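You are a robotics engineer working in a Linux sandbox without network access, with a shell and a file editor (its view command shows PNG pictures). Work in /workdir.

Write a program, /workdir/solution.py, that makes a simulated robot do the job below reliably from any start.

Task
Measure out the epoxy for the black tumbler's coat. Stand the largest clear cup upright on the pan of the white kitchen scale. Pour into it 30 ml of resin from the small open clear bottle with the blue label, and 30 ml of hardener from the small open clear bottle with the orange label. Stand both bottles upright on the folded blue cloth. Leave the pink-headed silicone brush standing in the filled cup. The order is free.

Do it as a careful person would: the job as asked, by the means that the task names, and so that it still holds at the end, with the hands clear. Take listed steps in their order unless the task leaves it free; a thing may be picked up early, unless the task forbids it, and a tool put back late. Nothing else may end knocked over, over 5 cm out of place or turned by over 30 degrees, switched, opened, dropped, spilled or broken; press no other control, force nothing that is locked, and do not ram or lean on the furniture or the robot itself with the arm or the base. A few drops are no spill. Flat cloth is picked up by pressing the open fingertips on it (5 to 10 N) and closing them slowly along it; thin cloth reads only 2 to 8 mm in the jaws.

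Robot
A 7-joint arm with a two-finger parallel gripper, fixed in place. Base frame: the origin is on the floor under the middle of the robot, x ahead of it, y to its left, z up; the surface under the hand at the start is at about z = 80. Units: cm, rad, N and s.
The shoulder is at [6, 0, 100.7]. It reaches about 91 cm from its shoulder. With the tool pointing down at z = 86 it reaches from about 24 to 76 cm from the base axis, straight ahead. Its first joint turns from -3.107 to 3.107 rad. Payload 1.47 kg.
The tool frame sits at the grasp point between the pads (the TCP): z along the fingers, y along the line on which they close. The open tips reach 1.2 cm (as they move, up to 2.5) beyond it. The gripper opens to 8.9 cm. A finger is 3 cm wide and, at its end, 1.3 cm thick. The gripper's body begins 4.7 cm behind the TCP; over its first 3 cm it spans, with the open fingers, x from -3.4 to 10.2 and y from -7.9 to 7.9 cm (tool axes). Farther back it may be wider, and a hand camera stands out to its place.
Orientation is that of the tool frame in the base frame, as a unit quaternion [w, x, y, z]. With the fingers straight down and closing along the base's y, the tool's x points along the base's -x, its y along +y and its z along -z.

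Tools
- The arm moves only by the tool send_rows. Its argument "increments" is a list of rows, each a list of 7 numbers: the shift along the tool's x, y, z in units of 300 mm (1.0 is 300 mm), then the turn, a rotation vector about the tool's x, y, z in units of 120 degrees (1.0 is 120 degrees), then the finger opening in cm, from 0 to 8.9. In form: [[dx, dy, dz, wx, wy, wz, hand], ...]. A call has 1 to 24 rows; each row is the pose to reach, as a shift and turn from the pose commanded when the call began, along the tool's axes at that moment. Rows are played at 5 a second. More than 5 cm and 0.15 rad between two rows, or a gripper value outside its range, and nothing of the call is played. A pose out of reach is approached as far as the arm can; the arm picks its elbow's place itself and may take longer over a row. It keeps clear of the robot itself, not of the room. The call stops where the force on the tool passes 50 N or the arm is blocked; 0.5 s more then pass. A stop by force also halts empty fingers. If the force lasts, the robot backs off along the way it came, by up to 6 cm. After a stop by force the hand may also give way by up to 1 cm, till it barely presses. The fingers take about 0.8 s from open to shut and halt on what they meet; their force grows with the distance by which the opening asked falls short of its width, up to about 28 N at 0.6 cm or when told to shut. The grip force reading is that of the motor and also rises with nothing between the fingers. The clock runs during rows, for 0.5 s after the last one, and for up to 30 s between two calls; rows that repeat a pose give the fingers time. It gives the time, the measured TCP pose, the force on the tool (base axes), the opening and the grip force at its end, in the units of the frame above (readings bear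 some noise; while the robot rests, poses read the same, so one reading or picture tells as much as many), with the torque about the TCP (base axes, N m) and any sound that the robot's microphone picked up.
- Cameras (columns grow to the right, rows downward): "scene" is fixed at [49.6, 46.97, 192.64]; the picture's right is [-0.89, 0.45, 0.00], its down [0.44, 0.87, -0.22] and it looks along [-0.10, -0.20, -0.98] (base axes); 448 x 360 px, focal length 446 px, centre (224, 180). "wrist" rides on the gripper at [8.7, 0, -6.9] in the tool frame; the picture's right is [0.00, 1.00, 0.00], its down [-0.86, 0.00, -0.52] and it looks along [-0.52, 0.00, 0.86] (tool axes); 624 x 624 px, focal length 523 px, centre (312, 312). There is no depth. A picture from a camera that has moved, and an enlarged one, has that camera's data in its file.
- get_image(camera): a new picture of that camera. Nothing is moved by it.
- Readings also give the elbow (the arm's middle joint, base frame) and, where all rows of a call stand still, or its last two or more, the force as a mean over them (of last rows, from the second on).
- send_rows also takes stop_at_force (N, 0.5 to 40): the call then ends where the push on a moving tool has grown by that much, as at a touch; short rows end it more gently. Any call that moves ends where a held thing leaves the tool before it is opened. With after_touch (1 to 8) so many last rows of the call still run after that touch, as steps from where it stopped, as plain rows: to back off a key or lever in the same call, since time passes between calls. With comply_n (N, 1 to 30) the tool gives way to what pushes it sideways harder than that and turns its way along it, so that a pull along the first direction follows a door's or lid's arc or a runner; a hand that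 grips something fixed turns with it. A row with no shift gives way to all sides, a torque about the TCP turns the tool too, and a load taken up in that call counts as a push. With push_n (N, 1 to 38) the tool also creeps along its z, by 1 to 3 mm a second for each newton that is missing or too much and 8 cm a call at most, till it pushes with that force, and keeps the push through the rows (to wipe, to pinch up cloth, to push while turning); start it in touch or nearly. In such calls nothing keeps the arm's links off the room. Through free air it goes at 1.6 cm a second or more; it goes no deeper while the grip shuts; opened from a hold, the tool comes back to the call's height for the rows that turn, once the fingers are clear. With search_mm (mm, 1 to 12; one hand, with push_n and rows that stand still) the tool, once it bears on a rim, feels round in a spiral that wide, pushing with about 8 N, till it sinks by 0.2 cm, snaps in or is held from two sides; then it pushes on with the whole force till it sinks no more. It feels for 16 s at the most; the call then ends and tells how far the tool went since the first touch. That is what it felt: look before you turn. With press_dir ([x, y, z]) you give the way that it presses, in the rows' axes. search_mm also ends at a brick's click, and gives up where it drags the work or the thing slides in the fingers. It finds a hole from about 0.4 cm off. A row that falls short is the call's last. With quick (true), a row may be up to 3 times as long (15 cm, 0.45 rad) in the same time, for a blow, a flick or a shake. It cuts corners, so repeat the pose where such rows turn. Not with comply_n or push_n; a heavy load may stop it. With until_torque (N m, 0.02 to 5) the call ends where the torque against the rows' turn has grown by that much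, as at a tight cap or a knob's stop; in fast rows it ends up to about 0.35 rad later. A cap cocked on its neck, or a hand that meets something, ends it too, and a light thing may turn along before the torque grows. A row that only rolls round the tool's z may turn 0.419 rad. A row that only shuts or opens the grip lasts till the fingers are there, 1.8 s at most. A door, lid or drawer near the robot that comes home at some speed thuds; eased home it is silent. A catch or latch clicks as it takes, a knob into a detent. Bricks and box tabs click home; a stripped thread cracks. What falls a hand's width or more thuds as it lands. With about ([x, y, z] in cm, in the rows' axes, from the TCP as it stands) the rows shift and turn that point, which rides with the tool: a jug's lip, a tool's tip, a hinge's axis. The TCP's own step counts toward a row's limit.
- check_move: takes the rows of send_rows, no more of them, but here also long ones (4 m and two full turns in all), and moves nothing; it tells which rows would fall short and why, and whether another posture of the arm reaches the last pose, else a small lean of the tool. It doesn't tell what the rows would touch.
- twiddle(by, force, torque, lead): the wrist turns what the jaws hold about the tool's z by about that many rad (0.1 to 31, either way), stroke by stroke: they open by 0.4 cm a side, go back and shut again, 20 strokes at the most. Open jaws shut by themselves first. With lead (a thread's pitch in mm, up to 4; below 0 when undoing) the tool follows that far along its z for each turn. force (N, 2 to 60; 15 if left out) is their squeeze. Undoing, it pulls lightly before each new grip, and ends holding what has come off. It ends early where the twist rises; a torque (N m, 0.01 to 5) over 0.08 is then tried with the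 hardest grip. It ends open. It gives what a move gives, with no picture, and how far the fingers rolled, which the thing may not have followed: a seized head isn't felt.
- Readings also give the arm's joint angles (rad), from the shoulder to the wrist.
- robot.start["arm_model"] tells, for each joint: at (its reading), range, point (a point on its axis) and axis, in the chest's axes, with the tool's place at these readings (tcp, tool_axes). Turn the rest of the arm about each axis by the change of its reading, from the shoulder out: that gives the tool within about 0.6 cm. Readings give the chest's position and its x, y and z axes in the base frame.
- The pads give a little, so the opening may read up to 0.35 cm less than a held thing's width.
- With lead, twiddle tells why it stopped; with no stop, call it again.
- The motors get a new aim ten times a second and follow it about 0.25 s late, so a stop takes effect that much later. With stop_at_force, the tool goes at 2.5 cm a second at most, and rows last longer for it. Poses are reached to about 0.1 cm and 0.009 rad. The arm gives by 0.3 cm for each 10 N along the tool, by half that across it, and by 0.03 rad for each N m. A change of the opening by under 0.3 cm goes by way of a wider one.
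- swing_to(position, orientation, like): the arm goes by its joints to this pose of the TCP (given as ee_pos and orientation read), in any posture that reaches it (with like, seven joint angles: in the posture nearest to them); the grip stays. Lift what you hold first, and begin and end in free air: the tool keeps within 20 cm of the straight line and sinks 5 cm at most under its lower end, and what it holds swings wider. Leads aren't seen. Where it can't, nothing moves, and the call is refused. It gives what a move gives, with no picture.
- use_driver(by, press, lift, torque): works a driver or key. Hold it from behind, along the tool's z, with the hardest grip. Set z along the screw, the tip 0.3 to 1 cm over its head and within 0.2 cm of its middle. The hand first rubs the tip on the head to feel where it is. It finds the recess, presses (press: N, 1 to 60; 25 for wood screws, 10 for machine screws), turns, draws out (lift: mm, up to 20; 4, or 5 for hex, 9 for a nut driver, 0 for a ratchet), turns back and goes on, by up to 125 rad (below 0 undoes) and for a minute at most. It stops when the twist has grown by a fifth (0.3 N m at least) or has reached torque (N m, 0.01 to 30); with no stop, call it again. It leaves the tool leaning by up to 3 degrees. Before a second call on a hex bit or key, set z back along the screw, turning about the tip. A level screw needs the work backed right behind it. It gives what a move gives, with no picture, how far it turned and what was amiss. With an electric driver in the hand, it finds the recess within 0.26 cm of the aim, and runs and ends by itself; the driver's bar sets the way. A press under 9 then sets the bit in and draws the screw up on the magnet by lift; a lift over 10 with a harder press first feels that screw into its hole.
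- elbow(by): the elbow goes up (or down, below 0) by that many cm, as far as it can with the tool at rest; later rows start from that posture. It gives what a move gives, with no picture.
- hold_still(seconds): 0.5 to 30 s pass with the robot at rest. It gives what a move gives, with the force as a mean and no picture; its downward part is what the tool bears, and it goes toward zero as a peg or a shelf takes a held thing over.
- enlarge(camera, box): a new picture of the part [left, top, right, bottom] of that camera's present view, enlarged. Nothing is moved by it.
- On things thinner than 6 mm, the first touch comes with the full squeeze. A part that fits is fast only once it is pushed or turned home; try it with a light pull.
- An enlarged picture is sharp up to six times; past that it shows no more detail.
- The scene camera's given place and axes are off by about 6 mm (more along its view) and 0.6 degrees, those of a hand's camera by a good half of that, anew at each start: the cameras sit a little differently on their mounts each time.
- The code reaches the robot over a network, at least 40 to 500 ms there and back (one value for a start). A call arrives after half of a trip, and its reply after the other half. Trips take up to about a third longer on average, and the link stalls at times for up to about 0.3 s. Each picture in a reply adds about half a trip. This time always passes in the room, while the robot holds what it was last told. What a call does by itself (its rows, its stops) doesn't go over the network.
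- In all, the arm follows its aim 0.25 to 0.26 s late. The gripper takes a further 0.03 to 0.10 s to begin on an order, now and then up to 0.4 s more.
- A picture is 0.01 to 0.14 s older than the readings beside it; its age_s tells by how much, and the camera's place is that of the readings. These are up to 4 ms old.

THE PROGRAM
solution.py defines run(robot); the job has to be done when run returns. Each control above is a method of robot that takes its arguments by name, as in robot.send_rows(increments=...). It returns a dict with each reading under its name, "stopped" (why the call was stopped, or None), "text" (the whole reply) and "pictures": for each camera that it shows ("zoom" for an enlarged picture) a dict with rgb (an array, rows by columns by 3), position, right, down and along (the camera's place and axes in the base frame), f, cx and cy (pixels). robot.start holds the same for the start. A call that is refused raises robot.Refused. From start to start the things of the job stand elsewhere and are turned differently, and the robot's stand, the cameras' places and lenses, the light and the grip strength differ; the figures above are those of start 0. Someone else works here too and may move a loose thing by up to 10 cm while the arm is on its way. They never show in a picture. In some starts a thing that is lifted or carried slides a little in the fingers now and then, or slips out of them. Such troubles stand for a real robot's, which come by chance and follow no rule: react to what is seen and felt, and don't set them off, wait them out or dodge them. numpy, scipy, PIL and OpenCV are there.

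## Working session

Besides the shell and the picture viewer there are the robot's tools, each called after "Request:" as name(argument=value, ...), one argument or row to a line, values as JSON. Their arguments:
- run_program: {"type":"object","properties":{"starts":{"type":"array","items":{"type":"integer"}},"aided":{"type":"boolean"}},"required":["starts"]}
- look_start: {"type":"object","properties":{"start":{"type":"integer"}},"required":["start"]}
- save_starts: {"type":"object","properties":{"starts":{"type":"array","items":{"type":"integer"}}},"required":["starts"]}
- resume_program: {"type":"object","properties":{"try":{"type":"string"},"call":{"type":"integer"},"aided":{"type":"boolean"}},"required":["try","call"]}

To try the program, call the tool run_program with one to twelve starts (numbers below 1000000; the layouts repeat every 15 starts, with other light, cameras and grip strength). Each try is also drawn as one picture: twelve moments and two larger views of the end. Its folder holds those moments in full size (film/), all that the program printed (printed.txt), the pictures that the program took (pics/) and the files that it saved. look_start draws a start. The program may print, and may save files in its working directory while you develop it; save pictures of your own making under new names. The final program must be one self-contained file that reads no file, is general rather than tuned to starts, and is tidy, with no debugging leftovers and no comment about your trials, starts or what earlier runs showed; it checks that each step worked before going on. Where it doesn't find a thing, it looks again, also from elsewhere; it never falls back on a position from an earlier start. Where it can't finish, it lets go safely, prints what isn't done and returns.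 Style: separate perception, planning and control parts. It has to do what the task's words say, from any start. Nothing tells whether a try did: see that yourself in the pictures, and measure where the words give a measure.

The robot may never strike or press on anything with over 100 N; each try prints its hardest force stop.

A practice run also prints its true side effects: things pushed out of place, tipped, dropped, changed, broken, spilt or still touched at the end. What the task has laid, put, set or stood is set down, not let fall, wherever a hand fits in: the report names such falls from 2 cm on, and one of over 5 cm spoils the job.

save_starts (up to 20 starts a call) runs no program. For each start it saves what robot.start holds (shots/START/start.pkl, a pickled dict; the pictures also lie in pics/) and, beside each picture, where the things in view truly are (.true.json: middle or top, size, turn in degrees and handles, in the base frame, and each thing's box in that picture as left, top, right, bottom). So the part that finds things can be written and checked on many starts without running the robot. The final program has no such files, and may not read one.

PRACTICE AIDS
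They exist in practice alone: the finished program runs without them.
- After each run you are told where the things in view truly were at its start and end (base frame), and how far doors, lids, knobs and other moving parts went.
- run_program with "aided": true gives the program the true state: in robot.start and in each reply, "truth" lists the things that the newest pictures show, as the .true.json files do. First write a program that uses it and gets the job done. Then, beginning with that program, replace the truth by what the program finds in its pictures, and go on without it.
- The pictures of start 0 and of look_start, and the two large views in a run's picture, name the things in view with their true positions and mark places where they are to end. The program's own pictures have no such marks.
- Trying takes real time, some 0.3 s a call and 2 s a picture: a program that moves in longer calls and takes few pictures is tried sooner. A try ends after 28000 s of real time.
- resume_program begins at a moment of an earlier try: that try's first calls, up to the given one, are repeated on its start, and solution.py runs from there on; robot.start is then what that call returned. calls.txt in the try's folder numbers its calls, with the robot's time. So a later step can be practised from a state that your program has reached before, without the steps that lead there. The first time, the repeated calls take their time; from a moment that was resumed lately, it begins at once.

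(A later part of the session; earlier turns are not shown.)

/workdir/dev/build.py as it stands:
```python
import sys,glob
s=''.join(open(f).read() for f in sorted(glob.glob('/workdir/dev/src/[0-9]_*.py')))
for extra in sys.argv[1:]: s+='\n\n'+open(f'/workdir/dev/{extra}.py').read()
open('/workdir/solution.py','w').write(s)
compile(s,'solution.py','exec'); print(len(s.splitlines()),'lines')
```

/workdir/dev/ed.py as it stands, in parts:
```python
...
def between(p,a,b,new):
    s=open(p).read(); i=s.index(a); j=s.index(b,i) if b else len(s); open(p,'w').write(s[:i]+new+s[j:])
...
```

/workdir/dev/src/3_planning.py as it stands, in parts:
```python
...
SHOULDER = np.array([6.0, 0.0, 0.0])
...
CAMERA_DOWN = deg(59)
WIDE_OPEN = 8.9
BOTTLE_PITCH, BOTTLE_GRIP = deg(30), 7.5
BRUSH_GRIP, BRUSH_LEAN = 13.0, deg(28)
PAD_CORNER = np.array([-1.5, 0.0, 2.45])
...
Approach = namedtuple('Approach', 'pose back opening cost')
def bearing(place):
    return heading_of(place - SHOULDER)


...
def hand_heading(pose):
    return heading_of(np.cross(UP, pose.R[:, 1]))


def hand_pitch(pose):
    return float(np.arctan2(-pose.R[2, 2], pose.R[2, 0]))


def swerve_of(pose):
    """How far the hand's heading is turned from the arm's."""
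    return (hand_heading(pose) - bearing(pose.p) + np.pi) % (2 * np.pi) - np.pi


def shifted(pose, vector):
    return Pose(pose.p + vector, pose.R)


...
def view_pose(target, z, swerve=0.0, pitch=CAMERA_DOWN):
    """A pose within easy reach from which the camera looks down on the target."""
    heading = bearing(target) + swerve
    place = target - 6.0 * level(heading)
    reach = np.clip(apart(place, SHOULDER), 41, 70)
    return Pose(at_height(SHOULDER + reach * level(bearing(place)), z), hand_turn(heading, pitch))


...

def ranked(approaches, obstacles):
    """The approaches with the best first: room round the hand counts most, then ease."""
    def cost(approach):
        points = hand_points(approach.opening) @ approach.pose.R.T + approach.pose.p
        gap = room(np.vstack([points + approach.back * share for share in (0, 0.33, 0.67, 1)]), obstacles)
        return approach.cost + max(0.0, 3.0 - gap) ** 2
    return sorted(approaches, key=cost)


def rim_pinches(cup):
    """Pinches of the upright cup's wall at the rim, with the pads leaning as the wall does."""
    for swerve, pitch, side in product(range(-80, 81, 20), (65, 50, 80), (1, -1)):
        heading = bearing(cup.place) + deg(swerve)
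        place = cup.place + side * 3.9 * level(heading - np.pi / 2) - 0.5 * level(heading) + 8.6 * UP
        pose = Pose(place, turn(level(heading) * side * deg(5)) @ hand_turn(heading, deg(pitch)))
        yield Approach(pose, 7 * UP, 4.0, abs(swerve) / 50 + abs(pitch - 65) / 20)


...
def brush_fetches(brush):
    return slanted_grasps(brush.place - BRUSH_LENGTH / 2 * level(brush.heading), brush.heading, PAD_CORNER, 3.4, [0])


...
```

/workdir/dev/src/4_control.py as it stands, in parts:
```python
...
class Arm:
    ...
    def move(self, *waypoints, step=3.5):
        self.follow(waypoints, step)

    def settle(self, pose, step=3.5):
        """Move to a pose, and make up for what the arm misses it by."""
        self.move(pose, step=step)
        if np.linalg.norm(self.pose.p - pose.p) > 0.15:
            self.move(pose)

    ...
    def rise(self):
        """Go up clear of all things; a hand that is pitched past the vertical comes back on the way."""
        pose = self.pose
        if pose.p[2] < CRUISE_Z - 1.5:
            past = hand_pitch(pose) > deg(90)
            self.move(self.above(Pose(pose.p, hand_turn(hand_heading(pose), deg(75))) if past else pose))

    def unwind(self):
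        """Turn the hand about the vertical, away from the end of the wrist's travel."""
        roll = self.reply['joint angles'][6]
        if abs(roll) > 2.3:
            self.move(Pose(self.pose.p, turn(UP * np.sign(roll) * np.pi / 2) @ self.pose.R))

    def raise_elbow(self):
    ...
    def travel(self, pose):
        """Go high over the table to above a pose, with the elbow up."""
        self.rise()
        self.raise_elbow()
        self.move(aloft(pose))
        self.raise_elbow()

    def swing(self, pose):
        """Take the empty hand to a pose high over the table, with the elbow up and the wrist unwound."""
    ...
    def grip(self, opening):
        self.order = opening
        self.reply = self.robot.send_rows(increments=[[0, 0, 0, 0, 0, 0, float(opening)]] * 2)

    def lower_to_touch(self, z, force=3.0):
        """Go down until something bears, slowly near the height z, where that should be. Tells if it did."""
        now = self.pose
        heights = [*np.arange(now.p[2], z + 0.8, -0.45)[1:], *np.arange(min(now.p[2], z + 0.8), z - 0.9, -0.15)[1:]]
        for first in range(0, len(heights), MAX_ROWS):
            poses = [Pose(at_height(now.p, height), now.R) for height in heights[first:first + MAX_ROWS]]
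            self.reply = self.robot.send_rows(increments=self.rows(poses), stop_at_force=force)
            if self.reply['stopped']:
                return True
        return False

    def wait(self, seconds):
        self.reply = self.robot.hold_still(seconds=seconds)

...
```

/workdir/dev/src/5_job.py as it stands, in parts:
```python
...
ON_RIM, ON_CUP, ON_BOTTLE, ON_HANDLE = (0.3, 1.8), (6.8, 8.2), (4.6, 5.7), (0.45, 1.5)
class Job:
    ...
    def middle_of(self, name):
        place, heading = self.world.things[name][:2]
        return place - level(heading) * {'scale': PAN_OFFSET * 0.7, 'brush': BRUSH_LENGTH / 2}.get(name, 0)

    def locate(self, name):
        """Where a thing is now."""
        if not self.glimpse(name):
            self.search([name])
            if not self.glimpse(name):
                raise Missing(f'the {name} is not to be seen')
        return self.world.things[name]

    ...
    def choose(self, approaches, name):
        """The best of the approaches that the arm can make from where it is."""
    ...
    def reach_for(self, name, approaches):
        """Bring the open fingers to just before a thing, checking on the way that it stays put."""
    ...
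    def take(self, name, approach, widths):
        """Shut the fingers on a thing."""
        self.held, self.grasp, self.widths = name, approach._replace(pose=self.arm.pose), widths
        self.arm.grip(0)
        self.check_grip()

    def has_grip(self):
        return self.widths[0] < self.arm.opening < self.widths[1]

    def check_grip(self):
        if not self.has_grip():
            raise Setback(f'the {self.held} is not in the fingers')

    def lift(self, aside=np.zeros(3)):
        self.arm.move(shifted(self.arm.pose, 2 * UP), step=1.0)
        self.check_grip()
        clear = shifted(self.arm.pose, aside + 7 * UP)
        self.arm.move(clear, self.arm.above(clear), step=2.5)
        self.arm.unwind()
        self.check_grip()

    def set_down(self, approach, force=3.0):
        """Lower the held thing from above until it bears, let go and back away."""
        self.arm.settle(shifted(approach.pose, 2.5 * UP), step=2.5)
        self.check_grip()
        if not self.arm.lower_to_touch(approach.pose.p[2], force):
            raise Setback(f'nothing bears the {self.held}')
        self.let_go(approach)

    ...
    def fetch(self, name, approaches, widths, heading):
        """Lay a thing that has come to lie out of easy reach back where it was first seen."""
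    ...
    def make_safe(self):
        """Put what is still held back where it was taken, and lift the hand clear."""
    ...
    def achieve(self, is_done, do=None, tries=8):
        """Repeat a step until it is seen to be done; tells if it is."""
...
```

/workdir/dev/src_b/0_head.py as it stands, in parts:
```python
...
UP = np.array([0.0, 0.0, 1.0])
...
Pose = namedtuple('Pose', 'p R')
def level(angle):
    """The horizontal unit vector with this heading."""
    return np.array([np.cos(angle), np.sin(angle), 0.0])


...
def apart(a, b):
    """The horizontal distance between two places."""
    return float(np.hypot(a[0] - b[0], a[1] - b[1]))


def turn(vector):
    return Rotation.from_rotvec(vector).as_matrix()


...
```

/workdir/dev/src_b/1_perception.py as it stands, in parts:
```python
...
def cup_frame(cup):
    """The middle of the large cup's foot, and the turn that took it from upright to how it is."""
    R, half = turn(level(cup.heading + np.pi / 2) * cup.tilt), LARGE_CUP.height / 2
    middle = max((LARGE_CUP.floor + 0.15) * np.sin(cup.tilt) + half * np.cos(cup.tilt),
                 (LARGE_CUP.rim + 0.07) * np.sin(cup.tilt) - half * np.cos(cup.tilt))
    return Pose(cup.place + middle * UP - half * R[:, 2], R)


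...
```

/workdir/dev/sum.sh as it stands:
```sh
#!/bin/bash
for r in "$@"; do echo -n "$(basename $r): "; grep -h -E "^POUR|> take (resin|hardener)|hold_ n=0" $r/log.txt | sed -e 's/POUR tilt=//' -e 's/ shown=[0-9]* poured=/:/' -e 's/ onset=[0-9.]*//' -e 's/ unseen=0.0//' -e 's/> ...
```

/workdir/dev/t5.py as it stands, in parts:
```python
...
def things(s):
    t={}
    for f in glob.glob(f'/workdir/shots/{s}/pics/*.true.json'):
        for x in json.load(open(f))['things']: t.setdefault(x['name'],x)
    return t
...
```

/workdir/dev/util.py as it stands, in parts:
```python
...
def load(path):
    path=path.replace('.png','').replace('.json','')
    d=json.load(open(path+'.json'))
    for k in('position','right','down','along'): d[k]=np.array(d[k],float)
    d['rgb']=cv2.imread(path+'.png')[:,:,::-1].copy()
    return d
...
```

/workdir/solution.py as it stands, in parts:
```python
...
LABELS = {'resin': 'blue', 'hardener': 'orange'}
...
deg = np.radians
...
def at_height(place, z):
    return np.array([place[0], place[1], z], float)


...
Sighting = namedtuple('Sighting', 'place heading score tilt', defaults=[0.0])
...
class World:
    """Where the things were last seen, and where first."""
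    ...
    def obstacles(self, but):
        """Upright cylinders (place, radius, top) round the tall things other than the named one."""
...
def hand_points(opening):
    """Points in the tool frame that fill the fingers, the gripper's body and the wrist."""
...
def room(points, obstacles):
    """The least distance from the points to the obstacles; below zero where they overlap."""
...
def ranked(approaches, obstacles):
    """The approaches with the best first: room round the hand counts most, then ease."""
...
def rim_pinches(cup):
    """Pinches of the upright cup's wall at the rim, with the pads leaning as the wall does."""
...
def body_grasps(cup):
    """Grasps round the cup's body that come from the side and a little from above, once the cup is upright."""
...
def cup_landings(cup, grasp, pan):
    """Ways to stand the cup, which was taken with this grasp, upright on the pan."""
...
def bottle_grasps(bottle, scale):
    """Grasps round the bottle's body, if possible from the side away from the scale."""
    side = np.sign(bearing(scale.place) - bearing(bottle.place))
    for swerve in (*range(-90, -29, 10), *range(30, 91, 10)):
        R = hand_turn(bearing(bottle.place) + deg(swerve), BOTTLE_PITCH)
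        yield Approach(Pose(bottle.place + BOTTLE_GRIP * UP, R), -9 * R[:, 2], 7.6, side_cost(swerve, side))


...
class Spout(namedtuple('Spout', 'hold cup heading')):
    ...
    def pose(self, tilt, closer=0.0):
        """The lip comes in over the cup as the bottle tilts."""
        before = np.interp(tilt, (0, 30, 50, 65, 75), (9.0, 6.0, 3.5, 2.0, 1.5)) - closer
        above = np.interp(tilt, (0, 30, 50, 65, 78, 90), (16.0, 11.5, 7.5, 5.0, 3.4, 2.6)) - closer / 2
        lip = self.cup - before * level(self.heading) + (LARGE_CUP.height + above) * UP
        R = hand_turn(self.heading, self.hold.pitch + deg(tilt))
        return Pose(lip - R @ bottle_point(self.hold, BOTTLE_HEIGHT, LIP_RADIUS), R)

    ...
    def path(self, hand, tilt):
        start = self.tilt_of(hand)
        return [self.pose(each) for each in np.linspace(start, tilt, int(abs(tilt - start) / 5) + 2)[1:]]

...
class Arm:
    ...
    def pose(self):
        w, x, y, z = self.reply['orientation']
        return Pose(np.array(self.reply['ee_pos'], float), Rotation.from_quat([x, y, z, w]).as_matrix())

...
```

View /workdir/runs/049_start7/film.png

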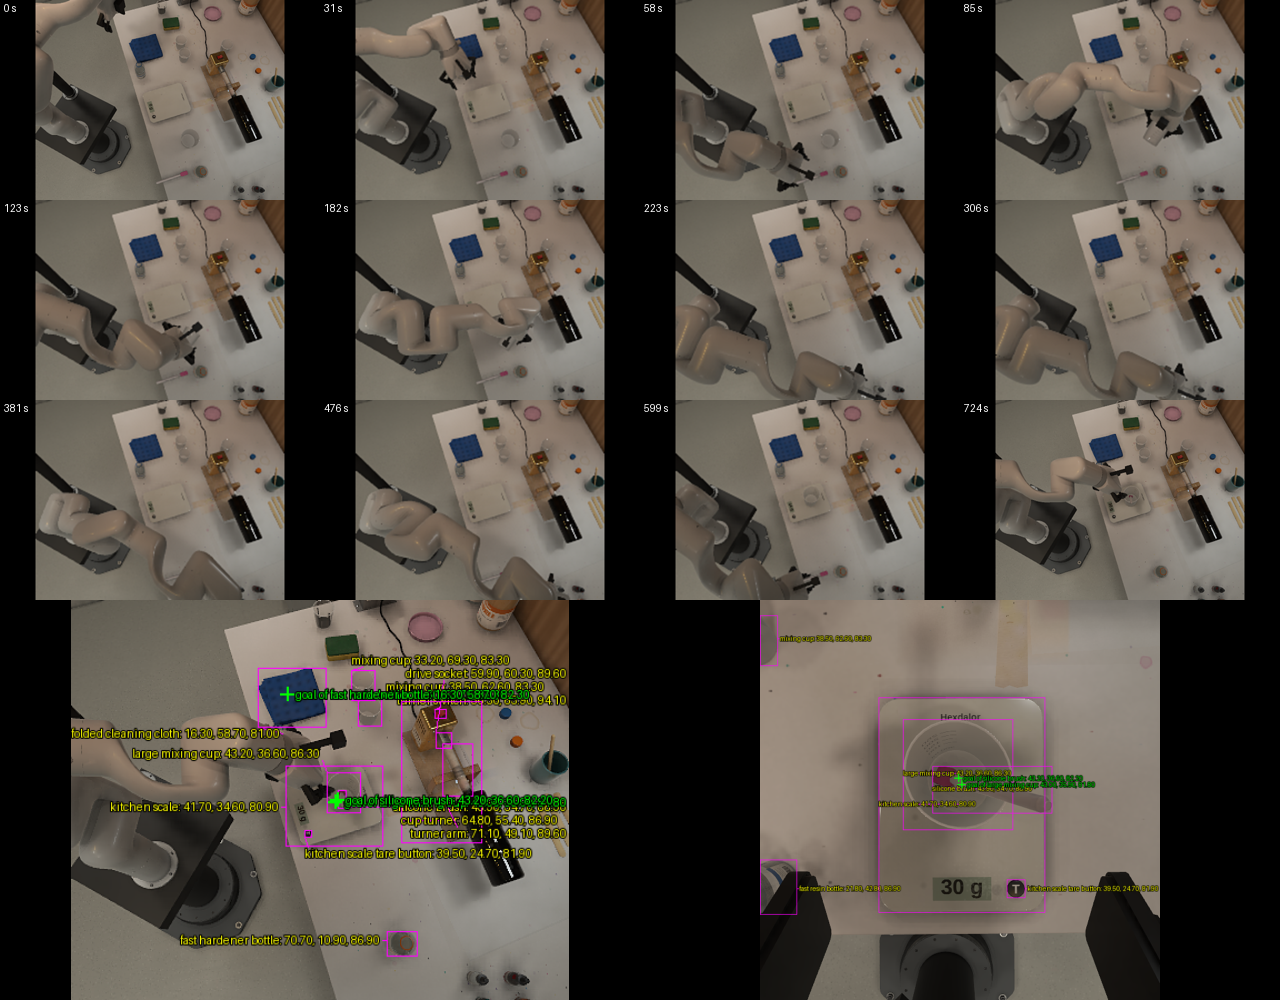

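```bash
cd /workdir; ls shots | head -50 | tr '\n' ' '; cat dev/util.py; python3 - <<'E'
import json,glob
f=sorted(glob.glob('/workdir/shots/0/pics/*.true.json'))
print(f)
print(open(f[0]).read()[:1500])
E
```

```text
0 1 10 11 12 13 14 2 3 4 5 6 7 8 9 import json, cv2, numpy as np, pickle, glob, os
def load(path):
    path=path.replace('.png','').replace('.json','')
    d=json.load(open(path+'.json'))
    for k in('position','right','down','along'): d[k]=np.array(d[k],float)
    d['rgb']=cv2.imread(path+'.png')[:,:,::-1].copy()
    return d
def save(name,rgb): cv2.imwrite('/workdir/view/'+name,np.ascontiguousarray(rgb[:,:,::-1]) if rgb.ndim==3 else rgb)
def tile(ims,n,size=None):
    if size: ims=[cv2.resize(i,size,interpolation=cv2.INTER_AREA) for i in ims]
    ims=list(ims)+[np.zeros_like(ims[0])]*(-len(ims)%n)
    return np.vstack([np.hstack(ims[i:i+n]) for i in range(0,len(ims),n)])
def proj(pic,P):
    d=np.asarray(P,float)-pic['position']; z=d@pic['along']
    return np.stack([pic['cx']+pic['f']*(d@pic['right'])/z,pic['cy']+pic['f']*(d@pic['down'])/z],-1)
def back(pic,u,v,z):
    d=pic['along']+pic['right']*(u-pic['cx'])/pic['f']+pic['down']*(v-pic['cy'])/pic['f']
    return pic['position']+d*(z-pic['position'][2])/d[2]
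def rect(pic,o,ex,ey,w,h,res,interp=cv2.INTER_LINEAR):
    """plane patch centred at o, ex to the right, ey downwards"""
    W,H=int(round(w*res)),int(round(h*res))
    X,Y=np.meshgrid((np.arange(W)-(W-1)/2)/res,(np.arange(H)-(H-1)/2)/res)
    uv=proj(pic,np.asarray(o)+X[...,None]*np.asarray(ex)+Y[...,None]*np.asarray(ey)).astype(np.float32)-0.5
    return cv2.remap(pic['rgb'],uv[...,0],uv[...,1],interp)
['/workdir/shots/0/pics/000_scene.true.json', '/workdir/shots/0/pics/000_wrist.true.json']
{"time_s": 0.0, "things": [{"name": "large mixing cup", "centre": [67.7, 19.2, 84.5], "size": [8.4, 8.2, 9.0], "yaw": -126.0, "tilt": 0, "foot_top_z": [80.0, 89.0], "box": [86, 190, 126, 226]}, {"name": "kitchen scale pan", "top": [50.1, 35.9, 81.8], "size": [14.6, 14.0], "yaw": -45.0}, {"name": "fast resin bottle", "centre": [27.9, 40.7, 86.9], "size": [5.2, 5.2, 13.8], "yaw": -146.0, "tilt": 0, "foot_top_z": [80.0, 93.8], "box": [279, 203, 306, 229]}, {"name": "folded cleaning cloth", "centre": [21.0, 57.5, 81.0], "size": [16.1, 16.8, 2.0], "yaw": -122.0, "tilt": 0, "foot_top_z": [79.9, 82.1], "box": [310, 232, 379, 302]}, {"name": "fast hardener bottle", "centre": [64.3, 29.3, 86.9], "size": [5.2, 5.2, 13.8], "yaw": -47.0, "tilt": 0, "foot_top_z": [80.0, 93.8], "box": [124, 228, 151, 253]}, {"name": "silicone brush", "centre": [67.7, 2.7, 80.5], "size": [1.9, 1.1, 15.5], "yaw": -45.0, "tilt": 90, "foot_top_z": [79.8, 81.2], "box": [74, 130, 100, 185]}, {"name": "big cup", "top": [67.7, 19.2, 80.4], "size": [4.7, 4.7], "yaw": -126.0}, {"name": "kitchen scale tare button", "centre": [46.6, 24.7, 81.9], "handles": [[46.6, 24.7, 82.1]], "moves": "slides", "axis": [0.0, 0.0, -1.0], "now": -0.0, "shut_open": [0.0, 0.2], "box": [192, 191, 199, 198]}, {"name": "kitchen scale", "centre":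 [48.8, 34.6, 80.9], "size": [17.0, 22.0, 1.8], "yaw": -45.0, "tilt": 0, "foot_top_z": [80.0, 81.8], "box": [161, 185, 249, 285]}]}
```

```bash
cd /workdir; python3 dev/build.py >/dev/null; cp solution.py /tmp/sol_c.py; cat > dev/gaps.py <<'E'
import sys,json,glob; sys.path.insert(0,'/tmp')
from sol_c import *
def gap(a,obs):
    points = hand_points(a.opening) @ a.pose.R.T + a.pose.p
    return room(np.vstack([points + a.back * s for s in (0, 0.33, 0.67, 1)]), obs)
for s in range(15):
    T={}; small=[]
    for f in glob.glob(f'/workdir/shots/{s}/pics/*.true.json'):
        for t in json.load(open(f))['things']:
            T[t['name']]=t
            if t['name']=='mixing cup': small.append(at_height(t['centre'],80))
    w=World(); w.small_cups=small
    try:
        w.things['cup']=Sighting(at_height(T['large mixing cup']['centre'],80),0,1)
        w.things['resin']=Sighting(at_height(T['fast resin bottle']['centre'],80),0,1)
        w.things['hardener']=Sighting(at_height(T['fast hardener bottle']['centre'],80),0,1)
        pan=T['kitchen scale pan']; w.things['scale']=Sighting(np.array(pan['top']),deg(pan['yaw']+90),1)
    except KeyError as e: print(s,'no',e); continue
    o=w.obstacles('cup'); r=ranked(rim_pinches(w.things['cup']),o); b=ranked(body_grasps(w.things['cup']),o)
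    out=f"{s}: cup {[round(gap(a,o),1) for a in r[:2]]} body {[round(gap(a,o),1) for a in b[:2]]}"
    l=ranked(cup_landings(w.things['cup'],r[0],w.things['scale'].place),o); out+=f" land {round(gap(l[0],o),1)}"
    w.things['cup']=Sighting(w.things['scale'].place,0,1)
    for n in LABELS:
        o=w.obstacles(n); r=ranked(bottle_grasps(w.things[n],w.things['scale']),o); out+=f" {n} {[round(gap(a,o),1) for a in r[:4]]}"
    print(out.replace('np.float64',''))
E
python3 dev/gaps.py
```

```text
0: cup [(5.3), (3.9)] body [(2.1), (1.6)] land 3.8 resin [(14.2), (15.1), (13.5), (15.8)] hardener [(5.6), (4.4), (5.7), (3.6)]
1: cup [(2.8), (2.6)] body [(-1.8), (-1.8)] land 3.7 resin [(10.4), (11.2), (9.6), (11.8)] hardener [(12.6), (12.5), (12.9), (12.3)]
2: cup [(3.1), (4.5)] body [(-1.2), (-1.3)] land 3.2 resin [(8.7), (8.7), (8.5), (9.0)] hardener [(7.7), (7.2), (8.4), (7.0)]
3: cup [(7.4), (8.0)] body [(3.2), (4.3)] land 2.6 resin [(4.9), (4.8), (4.9), (5.1)] hardener [(21.0), (20.9), (21.2), (20.2)]
4: cup [(12.8), (6.8)] body [(3.1), (6.3)] land 4.7 resin [(8.6), (9.2), (8.2), (10.0)] hardener [(8.3), (8.2), (8.6), (8.1)]
5: cup [(11.9), (6.7)] body [(5.1), (1.9)] land 9.3 resin [(9.1), (9.7), (8.8), (10.4)] hardener [(13.8), (13.7), (13.9), (12.8)]
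6: cup [(8.5), (2.7)] body [(6.3), (6.0)] land 6.6 resin [(12.9), (13.6), (12.4), (14.5)] hardener [(24.6), (24.0), (25.2), (22.7)]
7: cup [(9.8), (3.5)] body [(6.4), (6.5)] land 6.6 resin [(12.9), (13.5), (12.5), (14.3)] hardener [(26.1), (25.6), (26.7), (24.9)]
8: cup [(14.2), (12.1)] body [(4.9), (4.9)] land 4.8 resin [(6.4), (6.4), (5.3), (6.4)] hardener [(11.4), (10.7), (12.3), (10.1)]
9: cup [(2.4), (4.2)] body [(-1.6), (-1.6)] land 2.7 resin [(5.5), (6.3), (4.9), (7.1)] hardener [(4.9), (4.7), (4.8), (3.6)]
10: cup [(4.7), (6.3)] body [(0.3), (0.3)] land 2.9 resin [(5.0), (5.1), (5.1), (5.4)] hardener [(16.7), (16.6), (17.1), (16.3)]
11: cup [(5.6), (6.8)] body [(2.5), (2.5)] land 7.8 resin [(14.4), (15.2), (13.8), (16.0)] hardener [(13.4), (13.2), (13.7), (13.2)]
12: cup [(7.3), (8.9)] body [(3.1), (3.9)] land 2.9 resin [(8.5), (9.2), (8.1), (10.0)] hardener [(19.7), (19.5), (19.9), (18.8)]
13: cup [(4.2), (11.8)] body [(3.9), (6.4)] land 10.2 resin [(8.6), (8.7), (7.7), (8.8)] hardener [(15.9), (15.8), (16.3), (15.5)]
14: cup [(2.4), (4.5)] body [(-1.7), (-1.7)] land 2.5 resin [(6.2), (6.8), (5.9), (7.5)] hardener [(14.9), (14.6), (15.4), (14.5)]
```

```bash
cd /workdir; python3 - <<'E'
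import sys; sys.path.insert(0,'dev'); from ed import *
between(PL,'def ranked(','def rim_pinches(','''def ranked(approaches, obstacles):
    """The approaches that do not run into a thing, with the best first: room round the hand counts most, then ease."""
    rated = []
    for approach in approaches:
        points = hand_points(approach.opening) @ approach.pose.R.T + approach.pose.p
        gap = room(np.vstack([points + approach.back * share for share in (0, 0.33, 0.67, 1)]), obstacles)
        if gap > -HAND_MARGIN:
            rated.append(approach._replace(cost=approach.cost + max(0.0, 3.0 - gap) ** 2))
    return sorted(rated, key=lambda approach: approach.cost)


''')
sub(PL,"WIDE_OPEN = 8.9\n","WIDE_OPEN = 8.9\nHAND_MARGIN = 1.0  # by which the boxes that stand for the hand are larger than it\n")
sub(C,'''        """Turn the hand about the vertical, away from the end of the wrist's travel."""
        roll = self.reply['joint angles'][6]
        if abs(roll) > 2.3:
            self.move(Pose(self.pose.p, turn(UP * np.sign(roll) * np.pi / 2) @ self.pose.R))
''','''        """Turn the hand about the vertical, away from the end of the wrist's travel, where the arm is not stretched."""
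        roll, pose = self.reply['joint angles'][6], self.pose
        if abs(roll) > 2.3:
            near = shifted(pose, -max(0.0, apart(pose.p, SHOULDER) - 58) * level(bearing(pose.p)))
            self.move(near, Pose(near.p, turn(UP * np.sign(roll) * np.pi / 2) @ pose.R))
''')
E
cat > dev/exp11.py <<'E'
def _run(robot):
    job=Job(robot); a=job.arm; w=job.world
    t=robot.start['truth']; t=t.get('things',t) if isinstance(t,dict) else t
    T={x['name']:x for x in t}
    cup=Sighting(at_height(T['large mixing cup']['centre'],80),0,1); w.things['cup']=cup
    for n in LABELS:
        if _TN[n] in T: w.things[n]=Sighting(at_height(T[_TN[n]]['centre'],80),0,1)
    a.swing(view_pose(cup.place,106))
    ap=job.choose(body_grasps(cup),'cup'); wait=shifted(ap.pose,ap.back); a.travel(wait); a.settle(wait); a.settle(ap.pose,step=1.5)
    out=[]
    for o in (8.3,8.0,7.7,7.4,7.1,6.8,0):
        a.grip(o); out.append((o,a.opening,a.reply['grip_force']))
    print(out)
    for k in range(3):
        a.wait(10); print(a.opening,a.reply['grip_force'],a.reply.get('sound'))
    a.grip(8.9); a.move(wait); a.rise()
E
python3 dev/build.py log exp11
```

```text
1670 lines
```

Request:
run_program(
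  starts=[7,22,37,6,21,36],
  aided=true,
)

```text
start 7: the program ran to its end; ended at 54 s after 19 calls; force stops 0; side effects: none; picture: runs/050_start7/film.png
truly, at the start (base frame, cm): large mixing cup middle [60.1, 21.8, 84.5], turned 99.0 degrees; kitchen scale pan top [43.0, 35.9, 81.8], turned -45.0 degrees; fast resin bottle middle [21.8, 42.8, 86.9], turned -21.0 degrees; folded cleaning cloth middle [16.3, 58.7, 81.0], turned -45.0 degrees; fast hardener bottle middle [70.7, 10.9, 86.9], turned -28.0 degrees; silicone brush middle [60.6, 2.7, 80.5], turned -45.0 degrees; big cup top [60.1, 21.8, 80.4], turned 99.0 degrees
truly, at the end (base frame, cm): large mixing cup middle [60.4, 21.8, 84.5], turned 99.0 degrees; kitchen scale pan top [43.0, 35.9, 81.8], turned -45.0 degrees; fast resin bottle middle [21.8, 42.8, 86.9], turned -21.0 degrees; folded cleaning cloth middle [16.3, 58.7, 81.0], turned -45.0 degrees; fast hardener bottle middle [70.7, 10.9, 86.9], turned -28.0 degrees; silicone brush middle [60.6, 2.7, 80.5], turned -45.0 degrees; big cup top [60.4, 21.8, 80.4], turned 99.0 degrees; kitchen scale middle [41.7, 34.6, 80.9], turned -45.0 degrees; turner arm middle [71.1, 49.1, 89.6], turned 135.0 degrees; black tumbler middle [78.9, 41.3, 89.5], turned 135.0 degrees; ink bottle cap middle [89.2, 11.9, 87.3], turned -41.0 degrees; white ink bottle middle [89.2, 11.9, 84.3], turned -41.0 degrees; parchment sheet middle [83.1, 39.2, 80.1]; drive socket middle [59.9, 60.3, 89.6], turned to 0.0 degrees (shut 0.0, open 360.0); ink bottle cap middle [92.8, 7.7, 87.3], turned -26.0 degrees
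truly, parts that move: kitchen scale tare button slides from 0 (shut) to 2 (open) mm: -0 at the start, -0 to -0 on the way, -0 at the end; drive socket turns from 0 (shut) to 360 (open) degrees: 0 at the start, 0 to 0 on the way, 0 at the end
[(8.3, 8.28, 0.0), (8.0, 8.01, 0.0), (7.7, 7.85, 3.6), (7.4, 7.73, 8.5), (7.1, 7.6, 14.1), (6.8, 7.48, 17.7), (0, 7.32, 23.2)]
7.32 22.6 None
7.32 22.5 None
7.32 22.7 None

start 22: the program ran to its end; ended at 60 s after 19 calls; force stops 0; side effects: none; picture: runs/050_start22/film.png
truly, at the start (base frame, cm): large mixing cup middle [60.1, 21.8, 84.5], turned 99.0 degrees; kitchen scale pan top [43.0, 35.9, 81.8], turned -45.0 degrees; fast resin bottle middle [21.8, 42.8, 86.9], turned -21.0 degrees; folded cleaning cloth middle [16.2, 58.7, 81.0], turned -45.0 degrees; fast hardener bottle middle [70.7, 10.9, 86.9], turned -28.0 degrees; silicone brush middle [60.6, 2.7, 80.5], turned -45.0 degrees; big cup top [60.1, 21.8, 80.4], turned 99.0 degrees; kitchen scale tare button middle [39.5, 24.7, 81.9], slid to -0.0 (shut 0.0, open 0.2); kitchen scale middle [41.7, 34.7, 80.9], turned -45.0 degrees
truly, at the end (base frame, cm): large mixing cup middle [60.2, 21.8, 84.5], turned 99.0 degrees; kitchen scale pan top [43.0, 35.9, 81.8], turned -45.0 degrees; fast resin bottle middle [21.8, 42.8, 86.9], turned -21.0 degrees; folded cleaning cloth middle [16.2, 58.7, 81.0], turned -45.0 degrees; fast hardener bottle middle [70.7, 10.9, 86.9], turned -28.0 degrees; silicone brush middle [60.6, 2.7, 80.5], turned -45.0 degrees; big cup top [60.2, 21.8, 80.4], turned 99.0 degrees; kitchen scale middle [41.7, 34.7, 80.9], turned -45.0 degrees; turner arm middle [71.0, 49.2, 89.6], turned 135.0 degrees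; black tumbler middle [78.9, 41.4, 89.5], turned 135.0 degrees; ink bottle cap middle [89.2, 12.0, 87.3], turned -41.0 degrees; white ink bottle middle [89.2, 12.0, 84.3], turned -41.0 degrees; parchment sheet middle [83.1, 39.2, 80.1]; drive socket middle [59.9, 60.4, 89.6], turned to 0.0 degrees (shut 0.0, open 360.0); ink bottle cap middle [92.8, 7.8, 87.3], turned -26.0 degrees
truly, parts that move: kitchen scale tare button slides from 0 (shut) to 2 (open) mm: -0 at the start, -0 to -0 on the way, -0 at the end; drive socket turns from 0 (shut) to 360 (open) degrees: 0 at the start, 0 to 0 on the way, 0 at the end
[(8.3, 8.27, 0.1), (8.0, 7.99, 0.0), (7.7, 7.89, 2.9), (7.4, 7.76, 7.4), (7.1, 7.67, 10.8), (6.8, 7.63, 15.9), (0, 7.57, 20.3)]
7.57 20.0 None
7.57 19.9 None
7.57 20.5 None

start 37: the program ran to its end; ended at 54 s after 18 calls; force stops 0; side effects: none; picture: runs/050_start37/film.png
truly, at the start (base frame, cm): large mixing cup middle [60.1, 21.8, 84.5], turned 99.0 degrees; kitchen scale pan top [43.0, 35.9, 81.8], turned -45.0 degrees; fast resin bottle middle [21.8, 42.8, 86.9], turned -21.0 degrees; folded cleaning cloth middle [16.2, 58.7, 81.0], turned -45.0 degrees; fast hardener bottle middle [70.7, 10.9, 86.9], turned -28.0 degrees; silicone brush middle [60.6, 2.7, 80.5], turned -45.0 degrees; big cup top [60.1, 21.8, 80.4], turned 99.0 degrees; kitchen scale middle [41.7, 34.7, 80.9], turned -45.0 degrees; kitchen scale tare button middle [39.5, 24.7, 81.9], slid to -0.0 (shut 0.0, open 0.2); mixing cup middle [38.5, 62.6, 83.3], turned -48.0 degrees; mixing cup middle [33.2, 69.3, 83.3], turned -63.0 degrees
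truly, at the end (base frame, cm): large mixing cup middle [60.3, 21.9, 84.5], turned 99.0 degrees; kitchen scale pan top [43.0, 35.9, 81.8], turned -45.0 degrees; fast resin bottle middle [21.8, 42.8, 86.9], turned -21.0 degrees; folded cleaning cloth middle [16.2, 58.7, 81.0], turned -45.0 degrees; fast hardener bottle middle [70.7, 10.9, 86.9], turned -28.0 degrees; silicone brush middle [60.6, 2.7, 80.5], turned -45.0 degrees; big cup top [60.3, 21.9, 80.4], turned 99.0 degrees; kitchen scale tare button middle [39.5, 24.7, 81.9], slid to -0.0 (shut 0.0, open 0.2); kitchen scale middle [41.7, 34.7, 80.9], turned -45.0 degrees; turner arm middle [71.0, 49.2, 89.6], turned 135.0 degrees; black tumbler middle [78.9, 41.4, 89.5], turned 135.0 degrees; ink bottle cap middle [89.2, 12.0, 87.3], turned -41.0 degrees; white ink bottle middle [89.2, 12.0, 84.3], turned -41.0 degrees; parchment sheet middle [83.1, 39.2, 80.1]; drive socket middle [59.9, 60.4, 89.6], turned to 0.0 degrees (shut 0.0, open 360.0); ink bottle cap middle [92.8, 7.8, 87.3], turned -26.0 degrees
truly, parts that move: kitchen scale tare button slides from 0 (shut) to 2 (open) mm: -0 at the start, -0 to -0 on the way, -0 at the end; drive socket turns from 0 (shut) to 360 (open) degrees: 0 at the start, 0 to 0 on the way, 0 at the end
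[(8.3, 8.29, 0.1), (8.0, 8.0, 0.0), (7.7, 7.85, 2.8), (7.4, 7.77, 7.6), (7.1, 7.65, 13.2), (6.8, 7.55, 16.7), (0, 7.38, 23.0)]
7.25 24.2 None
7.25 24.1 None
7.25 23.3 None

start 6: the program ran to its end; ended at 54 s after 19 calls; force stops 0; side effects: none; picture: runs/050_start6/film.png
truly, at the start (base frame, cm): large mixing cup middle [60.3, 16.1, 84.5], turned -69.0 degrees; kitchen scale pan top [43.0, 28.9, 81.8], turned -45.0 degrees; fast resin bottle middle [22.0, 35.5, 86.9], turned 171.0 degrees; folded cleaning cloth middle [11.2, 50.0, 81.0], turned -42.0 degrees; fast hardener bottle middle [72.1, 7.2, 86.9], turned -75.0 degrees; silicone brush middle [60.6, -4.4, 80.5], turned -45.0 degrees; big cup top [60.3, 16.1, 80.4], turned -69.0 degrees; kitchen scale tare button middle [39.5, 17.6, 81.9], slid to -0.0 (shut 0.0, open 0.2)
truly, at the end (base frame, cm): large mixing cup middle [60.5, 16.1, 84.5], turned -69.0 degrees; kitchen scale pan top [43.0, 28.9, 81.8], turned -45.0 degrees; fast resin bottle middle [22.0, 35.5, 86.9], turned 171.0 degrees; folded cleaning cloth middle [11.2, 50.0, 81.0], turned -42.0 degrees; fast hardener bottle middle [72.1, 7.2, 86.9], turned -75.0 degrees; silicone brush middle [60.6, -4.4, 80.5], turned -45.0 degrees; big cup top [60.5, 16.1, 80.4], turned -69.0 degrees; kitchen scale middle [41.7, 27.6, 80.9], turned -45.0 degrees; turner arm middle [71.0, 42.1, 89.6], turned 135.0 degrees; black tumbler middle [78.9, 34.3, 89.5], turned 135.0 degrees; ink bottle cap middle [89.2, 4.9, 87.3], turned -41.0 degrees; parchment sheet middle [83.1, 32.1, 80.1]; drive socket middle [59.9, 53.3, 89.6], turned to 0.0 degrees (shut 0.0, open 360.0); white ink bottle middle [89.2, 4.9, 84.3],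 turned -41.0 degrees; cup turner middle [64.7, 48.3, 86.9], turned -45.0 degrees; turner switch middle [56.2, 56.8, 94.1], turned to -12.0 degrees (shut -12.0, open 12.0)
truly, parts that move: kitchen scale tare button slides from 0 (shut) to 2 (open) mm: -0 at the start, -0 to -0 on the way, -0 at the end; drive socket turns from 0 (shut) to 360 (open) degrees: 0 at the start, 0 to 0 on the way, 0 at the end; turner switch turns from -12 (shut) to 12 (open) degrees: -12 at the start, -12 to -12 on the way, -12 at the end
[(8.3, 8.29, 0.1), (8.0, 8.02, 0.4), (7.7, 7.91, 6.6), (7.4, 7.76, 12.5), (7.1, 7.72, 16.6), (6.8, 7.59, 25.1), (0, 7.59, 24.8)]
7.59 25.1 None
7.59 25.0 None
7.59 24.4 None

start 21: the program ran to its end; ended at 54 s after 19 calls; force stops 0; side effects: none; picture: runs/050_start21/film.png
truly, at the start (base frame, cm): large mixing cup middle [60.3, 16.1, 84.5], turned -69.0 degrees; kitchen scale pan top [43.0, 28.9, 81.8], turned -45.0 degrees; fast resin bottle middle [22.0, 35.5, 86.9], turned 171.0 degrees; folded cleaning cloth middle [11.2, 50.0, 81.0], turned -42.0 degrees; fast hardener bottle middle [72.1, 7.2, 86.9], turned -75.0 degrees; silicone brush middle [60.6, -4.4, 80.5], turned -45.0 degrees; big cup top [60.3, 16.1, 80.4], turned -69.0 degrees; kitchen scale tare button middle [39.5, 17.6, 81.9], slid to -0.0 (shut 0.0, open 0.2)
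truly, at the end (base frame, cm): large mixing cup middle [60.5, 16.1, 84.5], turned -69.0 degrees; kitchen scale pan top [43.0, 28.9, 81.8], turned -45.0 degrees; fast resin bottle middle [22.0, 35.5, 86.9], turned 171.0 degrees; folded cleaning cloth middle [11.2, 50.0, 81.0], turned -42.0 degrees; fast hardener bottle middle [72.1, 7.2, 86.9], turned -75.0 degrees; silicone brush middle [60.6, -4.4, 80.5], turned -45.0 degrees; big cup top [60.5, 16.1, 80.4], turned -69.0 degrees; kitchen scale middle [41.7, 27.6, 80.9], turned -45.0 degrees; turner arm middle [71.0, 42.1, 89.6], turned 135.0 degrees; black tumbler middle [78.9, 34.3, 89.5], turned 135.0 degrees; ink bottle cap middle [89.2, 4.9, 87.3], turned -41.0 degrees; drive socket middle [59.9, 53.3, 89.6], turned to 0.0 degrees (shut 0.0, open 360.0); parchment sheet middle [83.1, 32.1, 80.1]; white ink bottle middle [89.2, 4.9, 84.3], turned -41.0 degrees; cup turner middle [64.7, 48.3, 86.9], turned -45.0 degrees; turner switch middle [56.2, 56.8, 94.1], turned to -12.0 degrees (shut -12.0, open 12.0)
truly, parts that move: kitchen scale tare button slides from 0 (shut) to 2 (open) mm: -0 at the start, -0 to -0 on the way, -0 at the end; drive socket turns from 0 (shut) to 360 (open) degrees: 0 at the start, 0 to 0 on the way, 0 at the end; turner switch turns from -12 (shut) to 12 (open) degrees: -12 at the start, -12 to -12 on the way, -12 at the end
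[(8.3, 8.28, 0.1), (8.0, 8.87, 0.1), (7.7, 7.98, 5.1), (7.4, 7.83, 9.6), (7.1, 7.67, 15.9), (6.8, 7.7, 20.6), (0, 7.57, 25.7)]
7.57 25.7 None
7.57 25.7 None
7.57 25.9 None

start 36: the program ran to its end; ended at 55 s after 19 calls; force stops 0; side effects: none; picture: runs/050_start36/film.png
truly, at the start (base frame, cm): large mixing cup middle [60.3, 16.1, 84.5], turned -69.0 degrees; kitchen scale pan top [43.0, 28.9, 81.8], turned -45.0 degrees; fast resin bottle middle [22.0, 35.5, 86.9], turned 171.0 degrees; folded cleaning cloth middle [11.2, 50.0, 81.0], turned -42.0 degrees; fast hardener bottle middle [72.1, 7.2, 86.9], turned -75.0 degrees; silicone brush middle [60.6, -4.4, 80.5], turned -45.0 degrees; big cup top [60.3, 16.1, 80.4], turned -69.0 degrees
truly, at the end (base frame, cm): large mixing cup middle [60.4, 16.2, 84.5], turned -68.0 degrees; kitchen scale pan top [43.0, 28.9, 81.8], turned -45.0 degrees; fast resin bottle middle [22.0, 35.5, 86.9], turned 171.0 degrees; folded cleaning cloth middle [11.2, 50.0, 81.0], turned -42.0 degrees; fast hardener bottle middle [72.1, 7.2, 86.9], turned -75.0 degrees; silicone brush middle [60.6, -4.4, 80.5], turned -45.0 degrees; big cup top [60.4, 16.2, 80.4], turned -68.0 degrees; kitchen scale tare button middle [39.5, 17.6, 81.9], slid to -0.0 (shut 0.0, open 0.2); kitchen scale middle [41.7, 27.6, 80.9], turned -45.0 degrees; turner arm middle [71.0, 42.1, 89.6], turned 135.0 degrees; black tumbler middle [78.9, 34.3, 89.5], turned 135.0 degrees; ink bottle cap middle [89.2, 4.9, 87.3], turned -41.0 degrees; drive socket middle [59.9, 53.3, 89.6], turned to 0.0 degrees (shut 0.0, open 360.0); parchment sheet middle [83.1, 32.1, 80.1]; white ink bottle middle [89.2, 4.9, 84.3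], turned -41.0 degrees; cup turner middle [64.7, 48.3, 86.9], turned -45.0 degrees
truly, parts that move: kitchen scale tare button slides from 0 (shut) to 2 (open) mm: -0 at the start, -0 to -0 on the way, -0 at the end; drive socket turns from 0 (shut) to 360 (open) degrees: 0 at the start, 0 to 0 on the way, 0 at the end
[(8.3, 8.28, 0.2), (8.0, 8.03, 1.2), (7.7, 7.89, 6.2), (7.4, 7.81, 12.2), (7.1, 7.66, 18.3), (6.8, 7.55, 25.3), (0, 7.55, 25.1)]
7.55 25.2 None
7.55 24.9 None
7.55 25.6 None
```

```bash
cd /workdir; python3 - <<'E'
import sys; sys.path.insert(0,'dev'); from ed import *
sub(C,'''    def lower_to_touch(''','''    def grip_gently(self, narrowest, force=11.0):
        """Shut the fingers step by step until they press with this force."""
        for opening in np.arange(self.opening - 0.7, narrowest - 0.5, -0.35):
            self.grip(opening)
            if self.reply['grip_force'] > force:
                break

    def lower_to_touch(''')
sub(J,'''        """Shut the fingers on a thing."""
        self.held, self.grasp, self.widths = name, approach._replace(pose=self.arm.pose), widths
        self.arm.grip(0)
        self.check_grip()
''','''        """Shut the fingers on a thing; gently round the cup, whose body is thin."""
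        self.held, self.grasp, self.widths = name, approach._replace(pose=self.arm.pose), widths
        if widths == ON_CUP:
            self.arm.grip_gently(ON_CUP[0])
        else:
            self.arm.grip(0)
        self.check_grip()
''')
sub(J,"return self.widths[0] < self.arm.opening < self.widths[1]","return max(self.widths[0], self.arm.order + 0.1) < self.arm.opening < self.widths[1]")
E
cat > dev/exp12.py <<'E'
def _run(robot):
    job=Job(robot); a=job.arm; w=job.world
    steps=list(job.steps())
    print(steps[0][0],job.achieve(*steps[0][1:]))
    rng=np.random.default_rng(int(abs(robot.start['ee_pos'][0]*1000+robot.start['ee_pos'][1]*77)))
    b0=job.locate('brush'); h0=b0.heading
    def far(name,lo,hi,gap):
        for _ in range(3000):
            p=b0.place+rng.uniform(2,13)*level(h0)+rng.uniform(-8,16)*level(h0-np.pi/2)
            if lo<apart(p,SHOULDER)<hi and room(p[None],w.obstacles(but=name))>gap and (name=='brush' or apart(p,b0.place)>9): return p
        return p
    try:
        ap=job.reach_for('cup',body_grasps); cup=w.things['cup']; a.settle(ap.pose,step=1.5); w.cup_may_lie=True
        job.take('cup',ap,ON_CUP); job.lift()
        foot,R=cup_frame(cup); hand=Pose(ap.pose.p-foot,ap.pose.R); hh=hand_heading(hand)
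        d0=rng.uniform(-100,100)
        def lay():
            for d in range(-100,101,20):
                s=Sighting(cup.place,bearing(cup.place)+deg(d),0,deg(84.5)); Y=turn(UP*(s.heading-hh)); f,RR=cup_frame(s)
                P=Pose(f+RR@Y@hand.p,RR@Y@hand.R); yield Approach(P,-7*P.R[:,2],WIDE_OPEN,abs(d-d0)/30)
        l=job.choose(lay(),'cup'); a.travel(l.pose); job.set_down(l)
        c=job.locate('cup'); print('cup laid at',c.place,'r=%.0f'%apart(c.place,SHOULDER),'mouth %.0f from radial'%((np.degrees(c.heading-bearing(c.place))+180)%360-180),'tilt %.0f'%np.degrees(c.tilt))
    except Setback as e: print('cup setup',e)
    print(steps[1][0],job.achieve(*steps[1][1:]))
    try:
        job.make_safe()
        first=w.first['brush']; h=bearing(b0.place)+np.pi+rng.uniform(-1.2,1.2); mid=far('brush',68,78,12); w.first['brush']=first._replace(place=mid+7.75*level(h))
        try: job.fetch('brush',lambda b:list(brush_fetches(b))[3:],ON_HANDLE,h)
        finally: w.first['brush']=first
        c=job.locate('brush'); m=job.middle_of('brush'); print('brush laid at',m,'r=%.0f'%apart(m,SHOULDER),'head %.0f from radial'%((np.degrees(c.heading-bearing(m))+180)%360-180))
    except Setback as e: print('brush setup',e)
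    print(steps[4][0],job.achieve(*steps[4][1:]))
_f=Job.fetch
def _fetch(self,name,*a):
    _f(self,name,*a); print('  fetched',name,'pitch %.0f'%np.degrees(hand_pitch(self.grasp.pose)),'swerve %.0f'%np.degrees(swerve_of(self.grasp.pose)))
Job.fetch=_fetch
E
python3 dev/build.py log exp12
```

```text
1700 lines
```

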